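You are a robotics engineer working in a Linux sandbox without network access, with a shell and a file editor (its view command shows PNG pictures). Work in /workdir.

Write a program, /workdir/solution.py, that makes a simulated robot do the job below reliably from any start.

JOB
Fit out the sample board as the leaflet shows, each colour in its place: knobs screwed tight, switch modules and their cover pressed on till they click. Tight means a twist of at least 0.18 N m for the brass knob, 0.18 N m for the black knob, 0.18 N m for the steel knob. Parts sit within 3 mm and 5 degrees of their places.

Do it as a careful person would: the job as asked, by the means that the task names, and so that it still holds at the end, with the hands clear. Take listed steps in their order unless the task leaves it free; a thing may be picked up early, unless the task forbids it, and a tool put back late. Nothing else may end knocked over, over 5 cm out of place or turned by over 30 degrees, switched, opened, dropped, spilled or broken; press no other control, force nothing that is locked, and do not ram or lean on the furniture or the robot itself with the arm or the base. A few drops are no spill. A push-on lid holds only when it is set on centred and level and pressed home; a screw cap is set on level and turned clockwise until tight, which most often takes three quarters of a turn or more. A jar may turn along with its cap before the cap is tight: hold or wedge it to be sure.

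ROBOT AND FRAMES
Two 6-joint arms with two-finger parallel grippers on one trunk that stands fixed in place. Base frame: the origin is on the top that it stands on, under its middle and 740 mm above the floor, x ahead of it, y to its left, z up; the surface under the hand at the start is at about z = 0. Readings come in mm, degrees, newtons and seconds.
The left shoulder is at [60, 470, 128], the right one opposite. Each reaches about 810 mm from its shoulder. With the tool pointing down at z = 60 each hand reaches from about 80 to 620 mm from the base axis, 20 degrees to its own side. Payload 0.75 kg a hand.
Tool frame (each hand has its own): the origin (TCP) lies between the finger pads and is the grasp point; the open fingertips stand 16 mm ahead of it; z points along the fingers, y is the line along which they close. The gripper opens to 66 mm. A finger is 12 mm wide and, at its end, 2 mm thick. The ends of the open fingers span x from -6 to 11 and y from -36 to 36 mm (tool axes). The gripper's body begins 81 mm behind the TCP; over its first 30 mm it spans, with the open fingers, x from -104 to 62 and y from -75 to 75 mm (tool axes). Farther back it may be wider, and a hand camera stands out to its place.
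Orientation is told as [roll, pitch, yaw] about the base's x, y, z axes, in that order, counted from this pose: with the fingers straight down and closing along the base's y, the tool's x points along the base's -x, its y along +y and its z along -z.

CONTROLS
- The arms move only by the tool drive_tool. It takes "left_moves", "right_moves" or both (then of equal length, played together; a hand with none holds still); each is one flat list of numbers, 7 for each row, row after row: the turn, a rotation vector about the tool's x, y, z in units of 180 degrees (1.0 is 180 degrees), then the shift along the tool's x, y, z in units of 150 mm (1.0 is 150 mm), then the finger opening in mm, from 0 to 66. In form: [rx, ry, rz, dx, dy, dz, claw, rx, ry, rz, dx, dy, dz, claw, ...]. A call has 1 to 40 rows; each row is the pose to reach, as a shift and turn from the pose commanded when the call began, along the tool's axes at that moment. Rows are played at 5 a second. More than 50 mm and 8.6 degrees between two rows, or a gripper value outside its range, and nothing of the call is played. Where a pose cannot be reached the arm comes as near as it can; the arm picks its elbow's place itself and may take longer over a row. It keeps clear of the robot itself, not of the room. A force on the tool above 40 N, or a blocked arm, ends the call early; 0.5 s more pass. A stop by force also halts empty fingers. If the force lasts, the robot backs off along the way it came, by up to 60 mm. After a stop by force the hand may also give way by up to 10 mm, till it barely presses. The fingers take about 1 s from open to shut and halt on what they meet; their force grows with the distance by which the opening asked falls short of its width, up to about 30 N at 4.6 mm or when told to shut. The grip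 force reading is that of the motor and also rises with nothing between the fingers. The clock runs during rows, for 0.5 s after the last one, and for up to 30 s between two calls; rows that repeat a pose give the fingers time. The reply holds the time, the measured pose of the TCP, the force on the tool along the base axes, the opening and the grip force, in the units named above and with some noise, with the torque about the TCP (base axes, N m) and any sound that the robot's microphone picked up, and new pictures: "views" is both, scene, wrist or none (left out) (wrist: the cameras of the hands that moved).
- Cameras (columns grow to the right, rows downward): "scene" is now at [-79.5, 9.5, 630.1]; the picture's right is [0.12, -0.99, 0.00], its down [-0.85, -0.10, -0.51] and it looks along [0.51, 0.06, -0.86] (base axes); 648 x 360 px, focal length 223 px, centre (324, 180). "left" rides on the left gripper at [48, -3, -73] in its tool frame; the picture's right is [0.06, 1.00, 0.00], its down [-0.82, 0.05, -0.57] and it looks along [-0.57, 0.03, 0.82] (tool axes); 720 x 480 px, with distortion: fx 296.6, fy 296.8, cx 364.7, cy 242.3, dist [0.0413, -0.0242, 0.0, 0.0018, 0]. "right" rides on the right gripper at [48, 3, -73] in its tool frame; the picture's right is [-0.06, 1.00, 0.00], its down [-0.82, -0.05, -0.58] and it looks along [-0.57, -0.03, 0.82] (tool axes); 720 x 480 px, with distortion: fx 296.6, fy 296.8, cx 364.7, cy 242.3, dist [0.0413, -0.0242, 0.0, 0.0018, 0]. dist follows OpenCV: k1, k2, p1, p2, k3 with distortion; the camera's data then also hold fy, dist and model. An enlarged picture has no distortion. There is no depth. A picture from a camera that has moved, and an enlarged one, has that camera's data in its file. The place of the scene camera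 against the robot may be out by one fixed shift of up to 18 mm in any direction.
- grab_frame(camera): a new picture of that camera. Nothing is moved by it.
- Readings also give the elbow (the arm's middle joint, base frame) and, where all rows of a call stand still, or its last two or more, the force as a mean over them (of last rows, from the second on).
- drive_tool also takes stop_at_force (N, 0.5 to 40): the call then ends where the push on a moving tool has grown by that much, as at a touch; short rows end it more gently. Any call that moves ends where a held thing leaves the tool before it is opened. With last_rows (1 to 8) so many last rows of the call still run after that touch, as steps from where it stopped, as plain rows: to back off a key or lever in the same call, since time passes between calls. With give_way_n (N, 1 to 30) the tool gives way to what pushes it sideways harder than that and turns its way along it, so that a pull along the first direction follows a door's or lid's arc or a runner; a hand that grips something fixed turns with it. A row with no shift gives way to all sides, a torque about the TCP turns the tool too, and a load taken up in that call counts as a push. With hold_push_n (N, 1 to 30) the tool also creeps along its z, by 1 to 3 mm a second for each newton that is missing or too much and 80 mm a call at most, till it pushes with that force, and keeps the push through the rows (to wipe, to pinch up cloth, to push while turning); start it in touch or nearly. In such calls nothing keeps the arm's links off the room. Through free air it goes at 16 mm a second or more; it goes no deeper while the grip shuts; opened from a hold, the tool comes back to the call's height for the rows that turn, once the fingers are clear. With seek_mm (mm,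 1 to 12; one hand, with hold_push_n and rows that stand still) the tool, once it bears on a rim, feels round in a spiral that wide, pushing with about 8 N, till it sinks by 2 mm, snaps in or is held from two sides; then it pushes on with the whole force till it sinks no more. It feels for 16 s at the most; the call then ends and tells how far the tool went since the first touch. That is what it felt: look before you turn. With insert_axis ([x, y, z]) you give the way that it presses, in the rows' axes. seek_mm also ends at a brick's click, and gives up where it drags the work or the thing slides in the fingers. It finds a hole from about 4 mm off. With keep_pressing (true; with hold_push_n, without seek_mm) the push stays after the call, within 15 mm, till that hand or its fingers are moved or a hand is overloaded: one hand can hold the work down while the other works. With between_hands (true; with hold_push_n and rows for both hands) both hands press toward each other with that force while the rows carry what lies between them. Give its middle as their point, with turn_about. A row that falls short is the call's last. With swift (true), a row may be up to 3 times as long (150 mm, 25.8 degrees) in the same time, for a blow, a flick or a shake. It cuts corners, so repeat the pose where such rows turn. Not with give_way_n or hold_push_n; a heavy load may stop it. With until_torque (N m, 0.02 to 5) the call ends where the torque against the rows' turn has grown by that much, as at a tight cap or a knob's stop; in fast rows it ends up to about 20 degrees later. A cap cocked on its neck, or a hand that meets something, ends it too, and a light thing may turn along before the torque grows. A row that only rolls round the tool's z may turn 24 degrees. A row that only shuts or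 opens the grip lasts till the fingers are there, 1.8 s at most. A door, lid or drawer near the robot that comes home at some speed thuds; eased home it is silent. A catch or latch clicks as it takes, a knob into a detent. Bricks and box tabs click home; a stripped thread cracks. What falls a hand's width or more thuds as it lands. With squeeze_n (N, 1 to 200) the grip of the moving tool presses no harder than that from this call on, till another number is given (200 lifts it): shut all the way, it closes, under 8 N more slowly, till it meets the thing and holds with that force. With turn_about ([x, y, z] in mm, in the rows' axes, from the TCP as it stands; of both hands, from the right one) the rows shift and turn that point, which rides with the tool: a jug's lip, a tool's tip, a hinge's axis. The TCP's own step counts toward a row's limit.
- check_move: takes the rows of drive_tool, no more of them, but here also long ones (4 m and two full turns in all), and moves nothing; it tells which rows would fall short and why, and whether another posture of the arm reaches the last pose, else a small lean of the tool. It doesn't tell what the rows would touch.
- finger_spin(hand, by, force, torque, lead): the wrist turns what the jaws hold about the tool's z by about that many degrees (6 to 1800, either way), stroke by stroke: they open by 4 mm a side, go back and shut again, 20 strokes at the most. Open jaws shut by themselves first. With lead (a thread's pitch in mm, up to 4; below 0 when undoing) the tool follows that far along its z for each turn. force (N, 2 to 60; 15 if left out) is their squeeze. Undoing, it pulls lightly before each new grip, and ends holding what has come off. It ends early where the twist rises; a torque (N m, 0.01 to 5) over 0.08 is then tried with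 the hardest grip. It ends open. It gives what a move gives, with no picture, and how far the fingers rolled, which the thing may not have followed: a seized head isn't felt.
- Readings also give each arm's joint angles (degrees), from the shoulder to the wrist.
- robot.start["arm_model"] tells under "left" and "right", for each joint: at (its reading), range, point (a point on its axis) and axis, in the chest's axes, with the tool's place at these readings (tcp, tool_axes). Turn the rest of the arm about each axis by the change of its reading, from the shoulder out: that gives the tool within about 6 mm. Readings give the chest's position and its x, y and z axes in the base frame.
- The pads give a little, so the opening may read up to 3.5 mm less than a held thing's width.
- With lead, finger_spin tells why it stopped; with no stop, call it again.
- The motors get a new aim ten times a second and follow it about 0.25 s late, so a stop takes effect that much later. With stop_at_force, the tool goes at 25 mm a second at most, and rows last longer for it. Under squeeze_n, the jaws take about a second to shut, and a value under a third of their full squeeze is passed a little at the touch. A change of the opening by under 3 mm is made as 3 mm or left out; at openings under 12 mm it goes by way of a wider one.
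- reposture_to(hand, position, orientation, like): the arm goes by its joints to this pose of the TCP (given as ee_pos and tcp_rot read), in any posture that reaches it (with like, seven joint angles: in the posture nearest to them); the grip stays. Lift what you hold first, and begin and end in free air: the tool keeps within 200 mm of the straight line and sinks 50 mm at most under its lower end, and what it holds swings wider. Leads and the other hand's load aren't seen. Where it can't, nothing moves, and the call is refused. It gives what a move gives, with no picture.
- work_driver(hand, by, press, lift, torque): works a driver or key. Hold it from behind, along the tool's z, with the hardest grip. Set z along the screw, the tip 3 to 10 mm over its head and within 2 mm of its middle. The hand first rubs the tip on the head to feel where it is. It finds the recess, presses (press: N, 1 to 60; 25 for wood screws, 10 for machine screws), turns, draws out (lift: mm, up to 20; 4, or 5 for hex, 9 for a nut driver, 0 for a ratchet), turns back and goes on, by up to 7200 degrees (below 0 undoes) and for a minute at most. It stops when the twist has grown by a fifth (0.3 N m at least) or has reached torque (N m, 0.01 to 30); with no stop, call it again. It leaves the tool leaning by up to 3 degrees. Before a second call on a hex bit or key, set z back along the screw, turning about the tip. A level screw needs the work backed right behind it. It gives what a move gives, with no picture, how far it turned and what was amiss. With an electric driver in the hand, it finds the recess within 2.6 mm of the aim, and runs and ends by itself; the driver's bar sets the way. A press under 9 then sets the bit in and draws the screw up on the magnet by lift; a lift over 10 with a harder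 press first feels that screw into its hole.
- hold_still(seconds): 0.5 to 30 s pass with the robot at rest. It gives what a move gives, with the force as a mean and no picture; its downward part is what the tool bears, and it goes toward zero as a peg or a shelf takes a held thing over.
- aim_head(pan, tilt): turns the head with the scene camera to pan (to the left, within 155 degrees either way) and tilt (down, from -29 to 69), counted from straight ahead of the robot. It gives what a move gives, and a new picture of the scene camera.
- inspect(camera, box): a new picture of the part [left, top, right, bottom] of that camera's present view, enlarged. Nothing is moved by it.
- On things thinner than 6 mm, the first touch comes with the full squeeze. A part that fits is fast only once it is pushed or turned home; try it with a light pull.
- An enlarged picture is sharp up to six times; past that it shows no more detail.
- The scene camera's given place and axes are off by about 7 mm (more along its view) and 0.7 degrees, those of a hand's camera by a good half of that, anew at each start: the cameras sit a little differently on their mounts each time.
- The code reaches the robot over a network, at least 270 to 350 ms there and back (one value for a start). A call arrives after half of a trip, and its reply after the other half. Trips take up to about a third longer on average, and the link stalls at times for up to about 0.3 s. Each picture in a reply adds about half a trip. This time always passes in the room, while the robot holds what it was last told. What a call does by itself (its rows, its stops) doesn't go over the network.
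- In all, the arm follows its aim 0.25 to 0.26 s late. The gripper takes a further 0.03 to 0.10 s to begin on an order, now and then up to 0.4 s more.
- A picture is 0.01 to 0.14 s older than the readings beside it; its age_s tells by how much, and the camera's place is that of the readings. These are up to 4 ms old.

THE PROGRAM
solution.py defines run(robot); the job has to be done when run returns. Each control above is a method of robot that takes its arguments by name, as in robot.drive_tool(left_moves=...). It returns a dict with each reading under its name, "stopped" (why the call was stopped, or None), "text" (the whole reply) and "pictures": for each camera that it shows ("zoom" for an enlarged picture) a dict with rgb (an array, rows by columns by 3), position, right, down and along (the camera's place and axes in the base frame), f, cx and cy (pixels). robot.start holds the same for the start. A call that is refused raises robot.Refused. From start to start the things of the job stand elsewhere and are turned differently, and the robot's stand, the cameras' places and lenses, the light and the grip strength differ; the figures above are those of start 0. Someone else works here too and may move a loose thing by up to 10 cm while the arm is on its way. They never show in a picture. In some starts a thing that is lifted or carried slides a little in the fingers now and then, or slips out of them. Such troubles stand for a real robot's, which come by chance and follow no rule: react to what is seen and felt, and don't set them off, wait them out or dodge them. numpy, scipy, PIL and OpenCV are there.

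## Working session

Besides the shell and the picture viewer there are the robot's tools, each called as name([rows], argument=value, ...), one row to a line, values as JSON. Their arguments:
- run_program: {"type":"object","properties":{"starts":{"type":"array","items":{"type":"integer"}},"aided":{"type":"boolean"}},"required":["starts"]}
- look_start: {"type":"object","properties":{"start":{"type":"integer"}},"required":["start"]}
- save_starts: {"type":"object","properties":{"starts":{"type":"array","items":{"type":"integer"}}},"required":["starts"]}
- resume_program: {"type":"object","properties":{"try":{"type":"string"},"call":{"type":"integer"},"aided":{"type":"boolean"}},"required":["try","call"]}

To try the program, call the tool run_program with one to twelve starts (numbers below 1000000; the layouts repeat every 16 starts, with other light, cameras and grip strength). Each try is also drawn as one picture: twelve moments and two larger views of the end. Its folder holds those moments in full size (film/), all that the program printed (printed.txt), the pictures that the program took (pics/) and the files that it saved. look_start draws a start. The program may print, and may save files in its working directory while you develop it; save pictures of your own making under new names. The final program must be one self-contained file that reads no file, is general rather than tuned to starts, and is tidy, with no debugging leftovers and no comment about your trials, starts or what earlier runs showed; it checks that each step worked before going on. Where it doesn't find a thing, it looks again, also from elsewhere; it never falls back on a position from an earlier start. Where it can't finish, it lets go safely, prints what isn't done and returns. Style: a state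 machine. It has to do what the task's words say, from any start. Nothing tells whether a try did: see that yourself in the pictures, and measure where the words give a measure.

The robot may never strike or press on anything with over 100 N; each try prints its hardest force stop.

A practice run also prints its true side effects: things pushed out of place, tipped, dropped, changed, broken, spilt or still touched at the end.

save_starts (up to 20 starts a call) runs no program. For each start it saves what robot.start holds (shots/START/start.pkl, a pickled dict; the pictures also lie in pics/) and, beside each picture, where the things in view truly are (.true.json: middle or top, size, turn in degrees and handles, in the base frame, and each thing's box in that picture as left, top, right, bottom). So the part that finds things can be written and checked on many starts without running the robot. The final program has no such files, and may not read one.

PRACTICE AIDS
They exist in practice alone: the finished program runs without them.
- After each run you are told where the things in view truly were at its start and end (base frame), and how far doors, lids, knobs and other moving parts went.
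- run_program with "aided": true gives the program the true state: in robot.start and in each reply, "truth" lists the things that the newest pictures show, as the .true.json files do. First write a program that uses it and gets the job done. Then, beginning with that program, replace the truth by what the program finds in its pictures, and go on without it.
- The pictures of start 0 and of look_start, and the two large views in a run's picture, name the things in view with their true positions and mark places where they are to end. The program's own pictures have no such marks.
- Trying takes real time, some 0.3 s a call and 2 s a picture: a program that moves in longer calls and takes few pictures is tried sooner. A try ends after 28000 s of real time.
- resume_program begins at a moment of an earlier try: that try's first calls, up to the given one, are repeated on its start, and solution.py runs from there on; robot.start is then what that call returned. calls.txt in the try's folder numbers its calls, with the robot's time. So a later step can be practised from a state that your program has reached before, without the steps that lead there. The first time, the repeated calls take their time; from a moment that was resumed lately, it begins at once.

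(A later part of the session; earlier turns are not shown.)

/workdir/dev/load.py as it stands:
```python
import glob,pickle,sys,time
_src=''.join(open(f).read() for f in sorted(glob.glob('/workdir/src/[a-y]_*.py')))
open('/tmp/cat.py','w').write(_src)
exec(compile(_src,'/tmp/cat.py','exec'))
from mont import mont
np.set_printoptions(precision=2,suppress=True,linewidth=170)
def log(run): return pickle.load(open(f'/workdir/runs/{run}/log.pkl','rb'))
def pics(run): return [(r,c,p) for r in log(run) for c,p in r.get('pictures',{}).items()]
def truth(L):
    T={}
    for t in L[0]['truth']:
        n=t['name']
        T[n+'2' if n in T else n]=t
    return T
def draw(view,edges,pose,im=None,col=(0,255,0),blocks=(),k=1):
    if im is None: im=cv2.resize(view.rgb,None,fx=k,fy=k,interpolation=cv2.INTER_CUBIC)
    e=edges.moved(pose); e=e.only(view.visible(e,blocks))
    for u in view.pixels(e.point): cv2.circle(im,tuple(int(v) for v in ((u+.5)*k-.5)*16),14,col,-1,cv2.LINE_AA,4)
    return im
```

```bash
cd /workdir; cat src/h_plan.py src/i_shop.py src/j_plan.py
```

```text
# ---------------------------------------------------------------------------------------------
# Choosing grasps
# ---------------------------------------------------------------------------------------------

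HOVER = 45.0
TABLE_BLOCK = Block(shift(300, 0, -100), (3000, 3000, 100))
POLE_BLOCKS = [Block(shift(*POLE), (108, 108, 12)), Block(shift(*POLE), (76, 76, 60)),
               Block(shift(*POLE) @ turn_y(-9), (50, 50, 600))]
BASE_BLOCKS = [Block(planar(*shoulder, 0, yaw), size) for shoulder in SHOULDERS.values() for yaw in (0, 45, 90, 135)
               for size in ((215, 89, 20), (140, 58, 105))]


def upright_grip(shape):
    """The hand's pose in a part's frame when it holds the part from straight above."""
    return shift(z=shape.height - shape.grip_depth + FINGERTIP) @ FLIP


class Grasp:
    """A way to take a part: the hand's pose in the part's frame, after the part's frame is turned by spin."""

    def __init__(self, arm, shape, spin, lean, opening):
        self.arm, self.spin, self.lean, self.opening = arm, spin, lean, opening
        tips = shift(z=shape.height - shape.grip_depth)
        self.grip = tips @ twist([0, 0, 0, *lean, 0]) @ inverse(tips) @ upright_grip(shape)
        self.leaning = any(lean)

    def hand(self, pose, back=0.0):
        return pose @ turn_z(self.spin) @ self.grip @ shift(z=-back)


def awkwardness(arm, hands, opening, blocks):
    """How tight or strained a straight approach is; None if it cannot be done."""
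    path = [arm.solve(hand) for hand in hands]
    if any(joints is None for joints in path) or np.ptp([joints[5] for joints in path]) > 90:
        return None
    near = [block for block in blocks if block.distance(hands[0][:3, 3]) < 330]
    gaps = arm.gaps(path, near + [TABLE_BLOCK], opening)
    fingers, body = gaps[:-1, 0].min(initial=99), gaps[:, 1].min()
    if fingers < 0.5 or body < 6 or gaps[-1, 0] < 1:
        return None
    stretch = max(0.0, 42 - min(joints[2] for joints in path))
    wound = max(0.0, abs(path[0][5]) - 150)
    return 3 * max(0.0, 7 - fingers) + 0.7 * max(0.0, 30 - body) + 0.5 * stretch + 0.4 * wound


def ranked_grasps(arm, shape, pose, blocks, may_lean):
    """The grasps that an arm can make on a part, with their costs, the best first."""
    spins = {STONE: range(0, 360, 90), KNOB: range(0, 360, 20)}.get(shape, (0, 180))
    sideways = 4.0 if shape is COVER else 8.0
    leans = [(0, 0)]
    if may_lean:
        leans = [(roll, pitch) for roll in ((0,) if shape is KNOB else (-sideways, 0, sideways))
                 for pitch in (-30, -20, -10, 0, 10, 20, 30) if roll or pitch]
    found = []
    for spin in spins:
        for lean in leans:
            for spare, penalty in ((16, 0), (9, 6)):
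                grasp = Grasp(arm, shape, spin, lean, min(shape.size[1] + spare, WIDE_OPEN))
                cost = awkwardness(arm, [grasp.hand(pose, back) for back in (0, 15, HOVER)], grasp.opening, blocks)
                if cost is not None:
                    heading = abs(wrap(yaw_of(pose) + spin))
                    found.append((cost + penalty + 1.5 * abs(lean[0]) + 0.4 * abs(lean[1]) + heading / 60, grasp))
                    if cost == 0:
                        break
    return sorted(found, key=lambda pair: pair[0])


# ---------------------------------------------------------------------------------------------
# The workshop
# ---------------------------------------------------------------------------------------------

PARK = (300.0, 520.0, 280.0)


class Workshop:
    """What is known of the table, and the ways to look at it."""

    def __init__(self, robot):
        self.link = Link(robot)
        self.arms = [Arm(self.link, side) for side in ("left", "right")]
        self.parts = parts_in_order()
        self.board = self.leaflet = self.scene_error = None

    def blocks(self, without=None):
        """Everything that a hand has to keep clear of."""
        fittings = [Block(self.board @ shift(DOOR_ROW + HOLE_X, y, BOARD_TOP), (7, 7, STUD_TOP - BOARD_TOP))
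                    for y in COLUMNS[:3]] + [Block(self.board @ shift(DOOR_ROW, COLUMNS[3]), (94, 46, FRAME_TOP))]
        parts = [Block(self.pose_of(part), part.shape.size) for part in self.parts
                 if part is not without and (part.placed or part.pose is not None)]
        return [board_block(self.board), *fittings, *parts, *leaflet_blocks(self.leaflet), *POLE_BLOCKS, *BASE_BLOCKS]

    def other(self, arm):
        return self.arms[arm is self.arms[0]]

    def pose_of(self, part):
        return self.board @ part.place if part.placed else part.pose

    def board_edges(self, board, without=None):
        """The edges of the board and of the parts in it, and the blocks that hide some of them."""
        placed = [part for part in self.parts if part.placed and part is not without]
        tops = [part.shape.edges.only(part.shape.edges.point[:, 2] > part.shape.height - 0.1).moved(part.place, 0.4)
                for part in placed if part.shape is not KNOB]
        blocks = [Block(board @ part.place, part.shape.size - [2.6, 2.6, 1.3]) for part in placed]
        blocks += [Block(part.pose, part.shape.size) for part in self.parts
                   if not part.placed and part.pose is not None and part is not without]
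        return Edges.join([BOARD_EDGES] + tops), blocks

    # The scene camera

    def scene_views(self):
        """An overview and six enlarged tiles of the table."""
        pictures = [self.link.call("grab_frame", camera="scene")["pictures"]["scene"]]
        overview = View(pictures[0], camera_pose(pictures[0]))
        size = np.array(overview.rgb.shape[1::-1])
        for x, share in ((560, 0.40), (330, 0.48), (90, 0.56)):
            for y in (310, -310):
                half = np.minimum(share * overview.focal[0] / size[0], 0.5) * size
                middle = np.clip(overview.pixels(np.array([x, y, 10.0])), half, size - half)
                box = [int(value) for value in (*(middle - half), *(middle + half))]
                pictures.append(self.link.call("inspect", camera="scene", box=box)["pictures"]["zoom"])
        error = np.eye(4) if self.scene_error is None else self.scene_error
        return [View(picture, error @ camera_pose(picture)) for picture in pictures]

    def survey(self):
        """Finds the board, the leaflet and the loose parts. Both arms have to be parked."""
        views = self.scene_views()
        first = self.scene_error is None
        edges, _ = self.board_edges(np.eye(4))
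        fit = find_board(TableMap(views), edges, [30, 30, 12, 1, 1, 4] if first else [30, 30, 0.5, 0.1, 0.1, 4])
        dbg('survey board', untwist(fit.pose), fit.support)
        if fit.support < 0.45:
            raise Setback("the board is not to be seen")
        self.board = levelled(fit.pose, 0)
        if first:
            self.scene_error = self.board @ inverse(fit.pose)
            for view in views:
                view.pose = self.scene_error @ view.pose
        self.leaflet = find_leaflet(views, self.leaflet)
        self.table = TableMap(views)
        loose = [part for part in self.parts if not part.placed]
        masks = [board_block(self.board)] + [Block(self.pose_of(part), part.shape.size)
                                             for part in self.parts if part.placed]
        found = sight_parts(self.table, loose, masks, masks[:1] + leaflet_blocks(self.leaflet))
        for part in loose:
            part.pose = found[part].pose if part in found else None
            dbg('  ', part.name, part in found and (untwist(part.pose)[[0, 1, 5]], found[part].score))

    # The hand cameras

    def fit_mounts(self):
        for arm in self.arms:
            pictures, openings = [], []
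            for opening in (26.0, WIDE_OPEN):
                arm.grip(opening, 6)
                pictures.append(arm.picture())
                openings.append(arm.opening)
            mount, support = fit_mount(pictures, openings, arm.nominal_mount)
            dbg('mount', arm.side, untwist(mount @ inverse(arm.nominal_mount)), support)
            if support < 0.5:
                raise Setback(f"the {arm.side} fingers are not to be made out")
            arm.mount = mount

    def calibration_poses(self, arm):
        """Poses from which a hand sees much of the board, from different sides and distances."""
        toward = unit(self.board[:2, 3] - arm.shoulder[:2])
        heading = math.degrees(math.atan2(toward[1], toward[0]))
        spots = [(-70, 70, 170, 0), (-70, 0, 100, 25), (-80, 130, 95, -25), (30, 130, 105, -85), (50, 90, 125, -125)]
        poses = [self.board @ planar(x, arm.sign * y, z, arm.sign * yaw) @ FLIP for x, y, z, yaw in spots]
        poses.append(planar(*(arm.shoulder[:2] + 270 * toward), 150, heading) @ turn_y(-12) @ FLIP)
        for pose in poses:
            for _ in range(8):
                joints = arm.solve(pose)
                if joints is not None and joints[2] > 40 and arm.gaps([joints], self.blocks()).min() > 25:
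                    yield joints
                    break
                pose = shift(*(-20 * unit(pose[:2, 3] - arm.shoulder[:2]))) @ pose

    def calibrate(self):
        """Learns, from views of the board, how each hand's true pose differs from its readings."""
        shots, board = [], self.board
        for arm in self.arms:
            for joints in self.calibration_poses(arm):
                arm.travel(joints, self.blocks())
                view, known = arm.look(), sum(shot[0] is arm for shot in shots)
                if known:
                    moves, blur, sigma = grid(span(18, 2), span(18, 2), span(10, 5), span(3, 1.5)), 4, [15, 15, 15, 3, 3, 3]
                else:
                    moves, blur, sigma = grid(span(48, 4), span(48, 4), span(24, 8), span(9, 3)), 7, [30, 30, 30, 6, 6, 6]
                fit = locate(view, BOARD_EDGES, board, sigma, moves, blur, keep=3 if known else 8)
                dbg('cal', arm.side, untwist(inverse(board) @ fit.pose), fit.support, fit.count, fit.spread(sigma))
                dbg_fit('cal', view, BOARD_EDGES, fit.pose)
                if fit.support > 0.7 and fit.count > 80:
                    shots.append((arm, arm.joints, inverse(fit.pose) @ arm.hand))
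                    board = self.fit_errors(shots)
            if sum(shot[0] is arm for shot in shots) < 3:
                raise Setback(f"the {arm.side} hand does not see the board well enough")
            self.park(arm)
        change = board @ inverse(self.board)
        self.board, self.scene_error = board, change @ self.scene_error
        self.leaflet = None if self.leaflet is None else change @ self.leaflet
        for part in self.parts:
            part.pose = None if part.pose is None else change @ part.pose

    def fit_errors(self, shots):
        """Fits the board's place and each arm's errors to hand poses that were measured against the board."""
        usual = np.r_[[3.0] * 6, 1.5, 1.5, 1.5, 0.15, 0.15, 0.15, 0.7, 0.4, 1.0, 0.25, 0.25, 0.25]

        def residuals(values):
            board, errors = self.board @ planar(values[0], values[1], 0, values[2]), []
            for index, arm in enumerate(self.arms):
                arm.set_errors(values[3 + 18 * index:21 + 18 * index])
            for arm, joints, hand in shots:
                ahead = shift(z=hand[2, 3] - BOARD_TOP)
                errors.append(offset(arm.hand_at(joints) @ ahead, board @ hand @ ahead) / [.6, .6, .6, .15, .15, .15])
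            return np.r_[np.concatenate(errors), values / np.r_[12, 12, 0.7, usual, usual]]

        values = least_squares(residuals, np.zeros(39), loss="soft_l1", f_scale=2.0).x
        dbg('   errors', values[:3], shots[-1][0].errors, np.abs(residuals(values)[:6 * len(shots)]).max())
        residuals(values)
        return self.board @ planar(values[0], values[1], 0, values[2])

    def park(self, arm):
        if not arm.parked:
            joints = arm.unchain(shift(PARK[0], arm.sign * PARK[1], PARK[2]) @ FLIP)
            if self.board is None:
                arm.reposture(joints)
            else:
                arm.travel(joints, self.blocks())
            arm.parked = True

    def see_part(self, view, part, pose, reach=16):
        """Fits a part that lies near pose."""
        shape, others = part.shape, self.blocks(part)
        moves = grid(span(reach, 1.5), span(reach, 1.5), [0], span(15, 3) if shape.period else [0])
        near = [block for block in others if block.distance(pose[:3, 3]) < 120 and block.pose[2, 3] + block.half[2] > pose[2, 3] + 5]
        fit = locate(view, shape.edges, pose, [10, 10, 1.5, 0.4, 0.4, 10], moves, 3.5, near)
        dbg('  see', part.name, untwist(inverse(pose) @ fit.pose), fit.support, fit.strength, fit.count)
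        dbg_fit('part', view, shape.edges, fit.pose, near)
        return fit

    def see_held(self, view, arm):
        """Updates where the part sits between the fingers."""
        prior = arm.hand @ arm.held
        view = View(view.picture, view.pose)
        fit = fit_held(view, arm.load.shape, prior)
        dbg('  held', untwist(upright_grip(arm.load.shape) @ inverse(arm.hand) @ fit.pose), 'change', untwist(inverse(prior) @ fit.pose), fit.support, fit.strength, fit.count)
        dbg_fit('held', view, arm.load.shape.edges, fit.pose)
        if fit.support < 0.45:
            raise Setback(f"the {arm.load.name} is not as it should be between the fingers")
        arm.held = inverse(arm.hand) @ fit.pose

    def see_board(self, view, arm, prior, about, without=None):
        """The board's pose as this arm would have it near the point about (in the board's frame)."""
        edges, blocks = self.board_edges(prior, without)
        if arm.load is not None:
            blocks.append(Block(arm.hand @ arm.held @ shift(z=-1), arm.load.shape.size + 2))
        edges, start = edges.moved(inverse(about)), prior @ about
        edges = edges.only(np.linalg.norm(edges.point[:, :2], axis=1) < 220)
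        sigma = [1.0, 1.0, 1.0, 0.2, 0.2, 0.3]
        fit = refine([view], edges, start, start, sigma, (4, 3, 2, 1.5), blocks)
        if fit.support < 0.6 and view.visible(edges.moved(start), blocks).sum() > 40:
            sigma = [5, 5, 2, 0.3, 0.3, 1.5]
            fit = locate(view, edges, start, sigma, grid(span(8, 1), span(8, 1), span(3, 3), span(1, 1)), 3.0, blocks)
            if fit.support < 0.55 or fit.spread(sigma)[:2].max() > 0.6:
                dbg_fit('board', view, edges, start, blocks)
                raise Setback("the board is not where it was")
        dbg('  board', untwist(inverse(start) @ fit.pose), fit.support, fit.count, fit.spread(sigma))
        dbg_fit('board', view, edges, fit.pose, blocks)
        return fit.pose @ inverse(about)

    def sits(self, view, part, board):
        """Whether a picture shows a part in its place; one that is not yet fastened stands a little proud."""
        proud = 0.0 if part.fastened else {KNOB: 4.5, MODULE: 1.0, COVER: 1.0}.get(part.shape, 0.0)
        expected, shape = board @ part.place @ shift(z=proud), part.shape
        edges = shape.edges.only(shape.edges.point[:, 2] > shape.height / 2)
        blocks = [Block(board @ other.place, other.shape.size - 2) for other in self.parts
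                  if other.placed and other is not part and other.shape is not COVER]
        fit = refine([view], edges, expected, expected, [0.7, 0.7, 1 + proud / 2, 0.7, 0.7, 1], (5, 3, 2, 1.5), blocks)
        error = untwist(inverse(expected) @ fit.pose)
        dbg('  sits', part.name, error, fit.support, fit.strength, fit.count)
        dbg_fit('part', view, edges, fit.pose, blocks)
        return (fit.support > 0.6 and math.hypot(*error[:2]) < 2.2 and abs(error[2]) < 2.2 + proud
                and np.abs(error[3:]).max() < 3)


ENTRY = {STONE: BOARD_TOP, DOOR: STUD_TOP, KNOB: STUD_TOP, MODULE: FRAME_TOP, COVER: FRAME_TOP + 5}


class Planner(Workshop):
    """Works out which hand takes a part, how, and where it rests the part if the other hand has to go on."""

    def place_cost(self, arm, part, spin):
        """How awkward it is for an arm to put a part in its place, gripped at the given spin."""
        grip = self.board @ part.place @ turn_z(spin) @ upright_grip(part.shape)
        hands = [shift(z=height) @ grip for height in (0, ENTRY[part.shape] + 25 - part.place[2, 3])]
        blocks = leaflet_blocks(self.leaflet) + POLE_BLOCKS
        cost = awkwardness(arm, hands, min(part.shape.size[1] + 12, WIDE_OPEN), blocks)
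        if cost is None:
            return None
        return cost + (abs(arm.solve(grip)[5] + 50) / 20 if part.shape is KNOB else 10 if spin else 0)

    def arm_for_place(self, part, *arms):
        """The arm and the spin of its hand that suit a part's place best."""
        spins = range(-180, 180, 30) if part.shape is KNOB else (0, 180)
        ways = [(self.place_cost(arm, part, spin), arm, spin) for arm in arms or self.arms for spin in spins]
        ways = [way for way in ways if way[0] is not None]
        if not ways:
            raise Setback(f"the place of the {part.name} is out of reach")
        return min(ways, key=lambda way: way[0])[1:]

    def ways_to_place(self, part, pose):
        """Grasps with which an arm can take a part from pose straight to its place."""
        ways = []
        for arm in self.arms:
            costs = {spin: self.place_cost(arm, part, spin) for spin in (0, 180)}
            if any(cost is not None for cost in costs.values()):
                for cost, grasp in ranked_grasps(arm, part.shape, pose, self.blocks(part), False):
                    more = costs[grasp.spin if part.shape is DOOR else 0]
                    if more is not None:
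                        ways.append((cost + more, grasp))
        return sorted(ways, key=lambda pair: pair[0])

    def stopovers(self, part):
        """Level spots where a part can rest for a new grasp, as (cost, pose)."""
        spots = []
        for other in self.parts[:4]:
            if other.placed and part.shape is not STONE:
                spots.append((0.0, self.board @ other.place @ shift(z=STONE.height)))
        if part.shape is STONE:
            spots += [(2.0, self.board @ shift(-12, (a + b) / 2, BOARD_TOP)) for a, b in zip(COLUMNS, COLUMNS[1:])]
        blocks, radius = self.blocks(part), math.hypot(*part.shape.size[:2]) / 2
        places = grid(np.arange(120, 520, 20.0), np.arange(-400, 401, 20.0), [8.0])
        room = np.min([block.distance(places) for block in blocks], 0) - radius
        for aim in ([150, 0], [330, -300], [330, 300]):
            cost = np.linalg.norm(places[:, :2] - aim, axis=1) / 40 + np.maximum(0, 35 - room) / 2 + 1e3 * (room < 14)
            spots += [(3 + cost[i], planar(*places[i, :2], 0, yaw_of(self.board))) for i in np.argsort(cost)[:2]
                      if cost[i] < 1e3]
        return spots

    def ways_by_stopover(self, part):
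        """Grasps that bring a part to a spot from where it can be taken to its place."""
        blocks, ways = self.blocks(part), []
        firsts = [pair for arm in self.arms for pair in ranked_grasps(arm, part.shape, part.pose, blocks, False)[:4]]
        if not firsts or min(cost for cost, _ in firsts) > 15:
            firsts += [pair for arm in self.arms for pair in ranked_grasps(arm, part.shape, part.pose, blocks, True)[:4]]
        for base_cost, spot in self.stopovers(part):
            onward = self.ways_to_place(part, spot)
            for cost, grasp in firsts if onward else ():
                for turn in ((grasp.spin,) if part.shape is DOOR else (0, 180, 90, 270)[:2 if part.shape.period == 180 else 4]):
                    down = spot @ turn_z(turn)
                    hands = [shift(z=height) @ down @ grasp.grip for height in (0, 30)]
                    more = awkwardness(grasp.arm, hands, grasp.opening, blocks)
                    if more is not None:
                        carried = np.linalg.norm(spot[:2, 3] - part.pose[:2, 3]) / 150
                        ways.append((base_cost + cost + more + onward[0][0] + carried + turn / 180, grasp, down))
        return sorted(ways, key=lambda way: way[0])

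    def spot_for_load(self, arm):
        """The nearest stopover on which an arm can rest what it holds."""
        part, ways = arm.load, []
        for cost, spot in self.stopovers(part):
            for turn in range(0, 360, 90):
                hands = [shift(z=height) @ spot @ turn_z(turn) @ inverse(arm.held) for height in (0, 30)]
                more = awkwardness(arm, hands, min(arm.opening + 12, WIDE_OPEN), self.blocks(part))
                if more is not None:
                    move = offset(hands[0], arm.hand)
                    ways.append((cost + more + np.linalg.norm(move[:3]) / 50 + abs(move[5]) / 30, spot @ turn_z(turn)))
        if not ways:
            raise Setback(f"there is no room to put the {part.name} down")
        return min(ways, key=lambda way: way[0])[1]
```

```bash
cd /workdir; cat src/k_job.py src/z_debug.py dev/build.sh dev/resume.sh dev/show.py
```

```text
# ---------------------------------------------------------------------------------------------
# The job
# ---------------------------------------------------------------------------------------------

THREAD_LENGTH = 5.0
TIGHT_TORQUE = 0.18
MOST_FAILURES = 8


class Job(Planner):
    """The state machine. Each state does one step, checks it, and returns the next state."""

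    def __init__(self, robot):
        super().__init__(robot)
        self.part = self.arm = self.grasp = self.stopover = self.local_board = None
        self.spin, self.clicks, self.drag, self.setbacks = 0, 0, 0.0, 0

    def run(self):
        state = self.prepare
        while state is not None:
            dbg_state(self, state)
            try:
                state = state()
            except Setback as setback:
                print(f"{state.__name__}: {setback}")
                dbg('SETBACK', state.__name__, setback)
                self.setbacks += 1
                if self.part is not None:
                    self.part.failures += 1
                state = self.recover if self.setbacks < 30 else None

    def prepare(self):
        for arm in self.arms:
            self.park(arm)
        self.link.call("aim_head", pan=0, tilt=58)
        self.fit_mounts()
        self.survey()
        self.calibrate()
        return self.choose

    def choose(self):
        """Takes up the next part in the leaflet's order and plans how to move it."""
        self.part = part = next((part for part in self.parts if not part.done), None)
        if part is None or part.failures >= MOST_FAILURES or dbg_stop(part):
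            return self.finish
        if part.placed:
            self.arm, self.spin = self.arm_for_place(part)
            self.local_board = self.board
            self.park(self.other(self.arm))
            self.arm.travel(self.arm.need(self.over_part(HOVER)), self.blocks())
            return self.check
        if part.pose is None:
            part.failures += 3
            raise Setback(f"the {part.name} is not to be seen")
        ways = [(cost, grasp, None) for cost, grasp in self.ways_to_place(part, part.pose)]
        if not ways or ways[0][0] > 25:
            ways += [(cost + 20, grasp, spot) for cost, grasp, spot in self.ways_by_stopover(part)]
        for cost, grasp, spot in sorted(ways, key=lambda way: way[0])[:12]:
            arm = grasp.arm
            self.park(self.other(arm))
            path = [arm.need(grasp.hand(part.pose, back)) for back in (HOVER, 0)]
            if arm.accepts(arm.glide(arm.joints, path[0], 80)[-30:] + path):
                dbg('CHOOSE', part.name, arm.side, cost, grasp.spin, grasp.lean, grasp.opening, spot is not None and untwist(spot))
                self.arm, self.grasp, self.stopover = arm, grasp, spot
                return self.approach
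            dbg('  refused', arm.side, cost, grasp.spin, grasp.lean)
        raise Setback(f"the {part.name} cannot be reached")

    # Taking a part

    def sight_part(self, reach):
        """Finds the part with the hand's camera; tells if it lies where it was thought to."""
        part = self.part
        fit = self.see_part(self.arm.look(), part, part.pose, reach)
        if fit.support < 0.55:
            raise Setback(f"the {part.name} is not where it was")
        change, part.pose = untwist(inverse(part.pose) @ fit.pose), fit.pose
        return np.linalg.norm(change[:2]) < 10 and abs(change[5]) < 10

    def approach(self):
        """Brings the open hand over the part."""
        arm, part, grasp = self.arm, self.part, self.grasp
        arm.claw = grasp.opening
        arm.travel(arm.need(grasp.hand(part.pose, HOVER)), self.blocks())
        if not self.sight_part(16):
            arm.move(grasp.hand(part.pose, HOVER))
            self.sight_part(6)
        arm.move(grasp.hand(part.pose, part.shape.grip_depth + 12))
        self.sight_part(3)
        return self.take

    def take(self):
        """Lowers the fingers beside the part, shuts them and lifts it."""
        arm, part, grasp = self.arm, self.part, self.grasp
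        above = grasp.hand(part.pose, part.shape.grip_depth + 7)
        arm.move(above)
        arm.settle(above, 1.5, 1.5, sag=3)
        arm.move(grasp.hand(part.pose), 6)
        if not arm.settle(grasp.hand(part.pose), 1.2, 1.5) and not arm.settle(grasp.hand(part.pose), 2.5, 3, 0):
            raise Setback(f"the fingers do not get down beside the {part.name}")
        arm.grip(0, 6)
        dbg('  grip', arm.opening, arm.link.last[arm.side + '_gripper_force'])
        if not arm.holds(part.shape):
            raise Setback(f"the fingers did not shut on the {part.name}")
        slip = untwist(grasp.grip @ inverse(arm.hand) @ part.pose @ turn_z(grasp.spin))
        arm.held = inverse(grasp.grip) @ twist(slip * [1, 0, 1, 0, 1, 0])
        arm.load, part.pose = part, None
        arm.move(arm.hand @ shift(z=-25))
        self.see_held(arm.look(), arm)
        return self.bring if self.stopover is None else self.set_down

    def set_down(self):
        """Rests the part on a stopover and lets go of it."""
        arm, part, spot = self.arm, self.part, self.stopover
        arm.travel(arm.need(shift(z=25) @ spot @ inverse(arm.held)), self.blocks())
        view = arm.look()
        self.see_held(view, arm)
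        if spot[2, 3] > 5:
            about = inverse(self.board) @ spot
            spot = self.see_board(view, arm, self.board, about) @ about
        down = spot @ inverse(arm.held)
        arm.move(shift(z=7) @ down)
        arm.settle(shift(z=7) @ down, 2.0, 1.5, sag=3)
        for depth in (0, 3, 6):
            arm.move(shift(z=-depth) @ down, 3, push=3.0)
            dbg('  set down', offset(arm.hand, down))
            if arm.hand[2, 3] > down[2, 3] - depth - 1.5:
                break
        part.pose = levelled(arm.hand @ arm.held, self.stopover[2, 3])
        self.let_go()
        return self.choose

    def let_go(self):
        """Stops pushing, opens the fingers and draws them back."""
        arm = self.arm
        arm.load = None
        arm.relax()
        arm.grip(arm.opening + 12)
        self.draw_back()

    def draw_back(self):
        arm, start = self.arm, self.arm.hand
        arm.move(start @ shift(z=-14), 5, learn=False, rest=0)
        for height in (HOVER, 0.7 * HOVER, 0.5 * HOVER):
            if arm.solve(start @ shift(z=-height)) is not None:
                arm.move(start @ shift(z=-height), learn=not arm.lost_aim)
                break
        arm.restore_aim()

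    # Putting it in its place

    def place_at(self, height):
        """The part's pose with its underside at some height over the table, straight over its place."""
        return self.local_board @ shift(z=height - self.part.place[2, 3]) @ self.part.place @ turn_z(self.spin)

    def over_place(self, height):
        """The hand's pose that holds the part so. A knob is turned by the hand, so the hand has to be upright."""
        held = self.arm.held
        if self.part.shape is KNOB:
            held = frame(FLIP[:3, :3], held[:3, 3])
        return self.place_at(height) @ inverse(held)

    def over_part(self, back=0.0):
        """The pose of the empty hand at the part in its place."""
        return self.place_at(self.part.place[2, 3] + back) @ upright_grip(self.part.shape)

    def height(self):
        """How high the underside of the held part is over the table."""
        return (inverse(self.local_board) @ self.arm.hand @ self.arm.held)[2, 3]

    def sight_place(self):
        view = self.arm.look()
        self.see_held(view, self.arm)
        self.local_board = self.see_board(view, self.arm, self.local_board, self.part.place)

    def bring(self):
        """Carries the part over its place and finds the place with the hand's camera."""
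        arm, part = self.arm, self.part
        self.local_board, self.clicks = self.board, self.link.clicks
        self.spin = self.grasp.spin if part.shape is DOOR else self.arm_for_place(part, arm)[1]
        arm.travel(arm.need(self.over_place(ENTRY[part.shape] + 20)), self.blocks())
        self.sight_place()
        return self.insert

    def circle(self, radius, push):
        """Feels round the place's middle while it pushes lightly."""
        arm, hand = self.arm, self.over_place(self.height())
        turns = np.radians(np.arange(0, 406, 45)) if radius else []
        poses = [shift(radius * math.cos(turn), radius * math.sin(turn)) @ hand for turn in turns]
        arm.follow([arm.need(pose) for pose in poses + [hand] for _ in range(2)], push=push)
        dbg('  circle', radius, 'height', self.height(), 'miss', offset(arm.hand, self.over_place(self.height())), arm.link.last[arm.side + '_contact_force'])

    def lower(self, floor, good_enough):
        """Lowers the part step by step; where it is held up, circles till it goes on. Tells if it got down."""
        arm, radii = self.arm, [0.0, 1.2, 2.0, 3.0]
        for _ in range(14):
            before = self.height()
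            arm.move(self.over_place(max(floor, before - 6)), 2.0, learn=False)
            dbg('  lower', self.height(), 'miss', offset(arm.hand, self.over_place(self.height())), arm.link.last[arm.side + '_contact_force'])
            while before - 1.5 < self.height() >= good_enough:
                if not radii:
                    return False
                self.circle(radii.pop(0), 5.0)
            if self.height() < good_enough:
                return True
        return False

    def insert(self):
        """Lines the part up just over its place and lowers it in."""
        arm, part = self.arm, self.part
        entry, floor = ENTRY[part.shape], part.place[2, 3]
        for attempt in range(3):
            arm.move(self.over_place(entry + 6), 6)
            self.sight_place()
            arm.settle(self.over_place(entry + 3), 0.6, 0.7, 6, sag=1.5)
            if part.shape is KNOB:
                self.lower(floor + 2, entry + 0.5)
                self.circle(1.2 * attempt, 4.0)
                if self.thread_catches():
                    break
            elif self.lower(floor - 1, floor + 3.0):
                self.circle(0, 6.0)
                break
        else:
            raise Setback(f"the {part.name} does not go in")
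        part.placed = True
        self.let_go()
        return self.check

    def thread_catches(self):
        """Gives the knob its first turn and tries it with a light pull."""
        arm, start = self.arm, self.arm.joints[5]
        arm.roll(150 - start, until_torque=0.15)
        self.drag = arm.resistance
        before, hand = self.height(), arm.hand
        arm.move(shift(z=5) @ hand, 2.5, learn=False)
        rise = self.height() - before
        dbg('  pull', before, rise, self.drag, arm.link.last[arm.side + '_contact_force'])
        if rise < 2.0:
            return True
        arm.move(shift(z=10) @ hand, 4, learn=False)
        arm.restore_aim()
        return False

    def check(self):
        """Looks whether the part sits in its place, and goes on to fasten it if it needs that."""
        arm, part = self.arm, self.part
        if arm.opening < part.shape.size[1] + 8:
            arm.grip(part.shape.size[1] + 14)
        view = arm.look()
        self.local_board = self.see_board(view, arm, self.local_board, part.place, part)
        if not self.sits(view, part, self.local_board):
            part.placed = part.fastened = False
            raise Setback(f"the {part.name} does not sit in its place")
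        if part.shape in (STONE, DOOR) or part.fastened:
            part.done = True
            return self.choose
        return self.screw if part.shape is KNOB else self.press

    # Fastening it

    def grip_knob(self, wound):
        """Shuts the fingers on the knob on its stud, with the last joint wound to some angle."""
        arm = self.arm
        arm.relax()
        arm.grip(KNOB.size[1] + 13, 1)
        arm.roll(wound - arm.aim[5])
        self.spin = wrap(self.spin + arm.need(self.over_part(2))[5] - wound)
        self.spin = wrap(self.spin + arm.need(self.over_part(2))[5] - wound)
        if not arm.settle(self.over_part(2), 0.7, 1.0, 5, sag=1.8) and not arm.settle(self.over_part(2), 2.5, 2.5, 0, 3.5):
            raise Setback("the fingers do not get down beside the knob")
        arm.grip(0, 2)
        if not arm.holds(KNOB):
            raise Setback("the fingers did not shut on the knob")

    def screw(self):
        """Runs the knob down its thread, stroke by stroke, till the twist rises."""
        arm = self.arm
        arm.move(self.over_part(22))
        arm.settle(self.over_part(22), 1.5, 1.5, sag=3)
        arm.move(self.over_part(2), 6)
        for _ in range(12):
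            self.grip_knob(-150)
            reply = arm.roll(300, until_torque=0.1)
            dbg('  stroke', arm.joints[5], arm.resistance, offset(arm.hand, self.over_part(2))[:3], arm.link.last[arm.side + '_contact_force'])
            if reply["stopped"] or arm.resistance > self.drag + 0.12:
                self.let_go()
                return self.tighten
            self.drag = (self.drag + arm.resistance) / 2
        raise Setback(f"the {self.part.name} does not get tight")

    def tighten(self):
        """Takes a fresh, centred grip and twists in small steps till the torque is well over what is asked."""
        arm, part = self.arm, self.part
        self.spin = self.arm_for_place(part, arm)[1]
        arm.move(self.over_part(30))
        self.local_board = self.see_board(arm.look(), arm, self.local_board, part.place)
        arm.move(self.over_part(2), 6)
        self.grip_knob(arm.joints[5])
        twists = []
        while len(twists) < 14 and max(twists, default=0) < 1.5 * TIGHT_TORQUE:
            arm.roll(1.5, rest=3)
            twists.append(arm.resistance - self.drag)
            if len(twists) > 4 and min(twists[-3:]) > 1.15 * TIGHT_TORQUE and twists[-1] < twists[-3] + 0.015:
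                break
        dbg('  twists', np.array(twists), self.drag, offset(arm.hand, self.over_part(2))[:3])
        self.let_go()
        part.fastened = len(twists) > 1 and np.mean(sorted(twists)[-2:]) > 1.1 * TIGHT_TORQUE
        if not part.fastened:
            part.failures += 1
        return self.check if part.failures < MOST_FAILURES else self.finish

    def press(self):
        """Presses on the part with the fingertips, harder and harder, till it clicks."""
        arm, part = self.arm, self.part
        if self.link.clicks == self.clicks:
            arm.grip(40 if part.shape is COVER else 0, 2)
            top = self.over_part(part.shape.grip_depth)
            above = shift(z=14 if part.shape is COVER else 8) @ top
            arm.move(above)
            arm.settle(above, 1.0, 1.5, sag=2)
            arm.move(shift(z=1) @ top, 2.5, learn=False)
            for push in range(6, 36, 4):
                arm.follow([arm.need(shift(z=arm.hand[2, 3] - top[2, 3]) @ top)] * 2, push=push)
                dbg('  press', push, offset(arm.hand, top), arm.link.last[arm.side + '_contact_force'])
                if self.link.clicks > self.clicks or arm.link.last[arm.side + "_contact_force"][2] > 33:
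                    break
            arm.relax()
            self.draw_back()
        if self.link.clicks == self.clicks:
            raise Setback(f"the {part.name} did not click")
        part.fastened = True
        return self.check

    # When something has gone wrong

    def recover(self):
        """Gets the hand empty and out of the way, then looks at the table anew."""
        arm = self.arm
        if arm is not None and not arm.parked:
            if arm.load is not None and arm.holds(arm.load.shape):
                self.draw_back()
                self.stopover = self.spot_for_load(arm)
                return self.set_down
            if arm.load is not None:
                arm.load = None
                self.draw_back()
                arm.grip(WIDE_OPEN)
                dbg_fit('drop', arm.look(), self.part.shape.edges, arm.hand @ arm.held)
            else:
                self.let_go()
        for arm in self.arms:
            self.park(arm)
        self.survey()
        return self.choose

    def finish(self):
        for arm in self.arms:
            self.park(arm)
        missing = [part.name for part in self.parts if not part.done]
        print("Not done: " + ", ".join(missing) if missing else "The sample board is fitted out.")


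def run(robot):
    Job(robot).run()


import pickle, traceback, time, base64
np.set_printoptions(precision=2, suppress=True, linewidth=250)
_D = dict(n=0, t=0.0, lines=open('trace.txt', 'w'), fits=[], calls=[], pic=None, job=None, pics=0, snaps={})
STOP_AT = None
RESUME = None
def _fmt(a):
    if isinstance(a, (float, np.floating)): return f'{a:.2f}'
    if isinstance(a, tuple): return '(' + ' '.join(_fmt(x) for x in a) + ')'
    if isinstance(a, np.ndarray) and a.ndim == 1: return '[' + ' '.join(f'{x:.2f}' for x in a) + ']'
    return str(a)
def dbg(*a):
    _D['lines'].write(f"{_D['n']:4d} {_D['t']:5.0f} " + ' '.join(_fmt(x) for x in a) + '\n'); _D['lines'].flush()
def dbg_stop(part): return STOP_AT is not None and STOP_AT in part.name
def dbg_fit(tag, view, edges, pose, blocks=()):
    _D['fits'].append(dict(tag=tag, n=_D['n'], pic=view.meta, cam=view.pose, open=np.packbits(view.open > .5), edges=edges.__dict__, pose=pose,
                           blocks=[(b.pose, b.half) for b in blocks], part=_D['job'].part and _D['job'].part.name))
_view = View.__init__
def _view_init(self, picture, pose):
    _view(self, picture, pose); self.meta = {a: b for a, b in picture.items() if a != 'rgb'}
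View.__init__ = _view_init
_call = Link.call
def _logged(self, name, **k):
    try: r = _call(self, name, **k)
    except Setback as e: dbg('   >> REFUSED', e); raise
    _D['n'] += 1; _D['t'] = self.last['time_s']
    for c, p in r.get('pictures', {}).items(): p['index'] = _D['pics']; p['n'] = _D['n']; _D['pics'] += 1
    _D['calls'].append(dict({a: b for a, b in r.items() if a != 'pictures'}, call=name, args=k, n=_D['n'], pics=[{a: b for a, b in p.items() if a != 'rgb'} for p in r.get('pictures', {}).values()]))
    t = r.get('text', '')
    extra = [l for l in t.split('\n') if l and not l.startswith(('left_', 'right_', 'chest', 'head', 'time_s', 'truth', 'left joints allow', 'right joints allow'))]
    if name not in ('grab_frame', 'inspect', 'check_move', 'aim_head') and (r.get('stopped') or extra): dbg('   >>', name, r.get('stopped'), ' | '.join(extra)[:400])
    return r
Link.call = _logged
_SH = dict(STONE=STONE, DOOR=DOOR, KNOB=KNOB, MODULE=MODULE, COVER=COVER)
def _pack(v, job):
    if isinstance(v, Arm): return ('@arm', job.arms.index(v))
    if isinstance(v, Part): return ('@part', job.parts.index(v))
    if isinstance(v, Shape): return ('@shape', [k for k in _SH if _SH[k] is v][0])
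    if isinstance(v, Link): return ('@link',)
    if isinstance(v, (TableMap, View)): return None
    if isinstance(v, list): return [_pack(x, job) for x in v]
    if type(v).__name__ in ('Grasp', 'Block'): return ('@obj', type(v).__name__, {k: _pack(x, job) for k, x in v.__dict__.items()})
    if callable(v): return ('@state', v.__name__)
    return v
def _unpack(v, job):
    if isinstance(v, list): return [_unpack(x, job) for x in v]
    if isinstance(v, tuple) and v and isinstance(v[0], str) and v[0].startswith('@'):
        if v[0] == '@obj':
            o = object.__new__(globals()[v[1]]); o.__dict__.update({k: _unpack(x, job) for k, x in v[2].items()}); return o
        return {'@arm': lambda: job.arms[v[1]], '@part': lambda: job.parts[v[1]], '@shape': lambda: _SH[v[1]], '@link': lambda: job.link, '@state': lambda: getattr(job, v[1])}[v[0]]()
    return v
def dbg_state(job, state):
    d = lambda o, skip=(): {k: _pack(v, job) for k, v in o.__dict__.items() if k not in skip}
    _D['snaps'][_D['n'], state.__name__] = pickle.dumps(dict(state=state.__name__, n=_D['n'], clicks=job.link.clicks, job=d(job, ('arms', 'parts')), arms=[d(a) for a in job.arms],
        parts=[d(p, ('place', 'finish', 'name')) for p in job.parts], last={k: v for k, v in job.link.last.items() if k not in ('pictures', 'truth')}))
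    dbg('STATE', state.__name__, job.part and job.part.name)
def run(robot):
    first = None
    if RESUME:
        S = pickle.loads(base64.b64decode(RESUME))
        class _R:
            start = dict(S['last'], pictures={s: dict(right=[1, 0, 0], down=[0, 1, 0], along=[0, 0, 1], position=[0, 0, 0]) for s in ('left', 'right')})
            def __getattr__(self, k): return getattr(robot, k)
        job = _D['job'] = Job(_R()); _D['n'] = S['n']
        for o, d in zip([job] + job.arms + job.parts, [S['job']] + S['arms'] + S['parts']): o.__dict__.update({k: _unpack(v, job) for k, v in d.items()})
        job.link.clicks = S.get('clicks', 0)
        first = getattr(job, S['state'])
        job.prepare = first
    else:
        job = _D['job'] = Job(robot)
    try: globals().get('EXPERIMENT', Job.run)(job)
    except Exception: dbg(traceback.format_exc()); print(traceback.format_exc()[-900:])
    finally:
        pickle.dump(dict(fits=_D['fits'], calls=_D['calls'], snaps=_D['snaps'], pics=_D['pics'], truth=robot.start.get('truth'), arms=[(a.mount, a.errors, a.trim) for a in job.arms], board=job.board), open('log.pkl', 'wb'))
#!/bin/bash
# usage: build.sh [extra python lines]  -> development build with tracing
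cd /workdir/src; cat [a-y]_*.py z_debug.py > ../solution.py; for l in "$@"; do echo "$l" >> ../solution.py; done; python3 -m py_compile ../solution.py && wc -l ../solution.py
#!/bin/bash
# usage: resume.sh RUN CALL [state] [extra file] ; builds a solution that resumes at that snapshot
cd /workdir
R=$(python3 - "$1" "$2" "$3" <<'P'
import pickle,sys,base64
L=pickle.load(open(f'/workdir/runs/{sys.argv[1]}/log.pkl','rb'))
k=[k for k in L['snaps'] if k[0]==int(sys.argv[2]) and (not sys.argv[3] or k[1]==sys.argv[3])][-1]
print(k,file=sys.stderr); print(base64.b64encode(L['snaps'][k]).decode())
P
)
dev/build.sh "RESUME='$R'"
[ -n "$4" ] && cat "$4" >> solution.py
python3 -m py_compile solution.py
"""show.py RUN n1 n2 ... : draws the logged fits of these call numbers -> /tmp/show.png"""
import sys; sys.path.insert(0,'/workdir/dev')
from load import *
def dbg(*a): pass
def dbg_fit(*a): pass
import functools
log=functools.lru_cache(4)(log)
def get_rgb(run,i):
    fs=sorted(glob.glob(f'/workdir/runs/{run}/pics/*.png'),key=lambda f:int(f.split('/')[-1].split('_')[0]))
    return cv2.imread(fs[len(fs)-log(run)['pics']+i])[...,::-1].copy()
def get_view(run,f):
    p=dict(f['pic']); p['rgb']=get_rgb(run,p['index'])
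    v=View(p,f['cam']); v.open=np.unpackbits(f['open']).reshape(v.open.shape).astype(np.float32); return v
def get_blocks(f):
    out=[]
    for p,h in f['blocks']:
        b=Block(np.eye(4),(1,1,1)); b.pose,b.half=p,h; out.append(b)
    return out
if __name__=='__main__':
    run=sys.argv[1]; L=log(run); ims=[]
    for n in map(int,sys.argv[2:]):
        im=None
        for f in L['fits']:
            if f['n']==n:
                v=get_view(run,f); im=draw(v,Edges(**f['edges']),f['pose'],im,dict(held=(255,0,0),part=(255,0,255)).get(f['tag'],(0,255,0)),get_blocks(f))
        if im is None: im=get_rgb(run,[c for c in L['calls'] if c['n']==n][0]['pics'][0]['index'])
        cv2.putText(im,str(n),(5,20),0,.7,(255,255,0),2); ims.append(cv2.resize(im,(720,480)))
    while len(ims)%2 and len(ims)>1: ims.append(ims[0]*0)
    im=np.vstack([np.hstack(ims[i:i+2]) for i in range(0,len(ims),2)])
    cv2.imwrite('/tmp/show.png',im[...,::-1])
```

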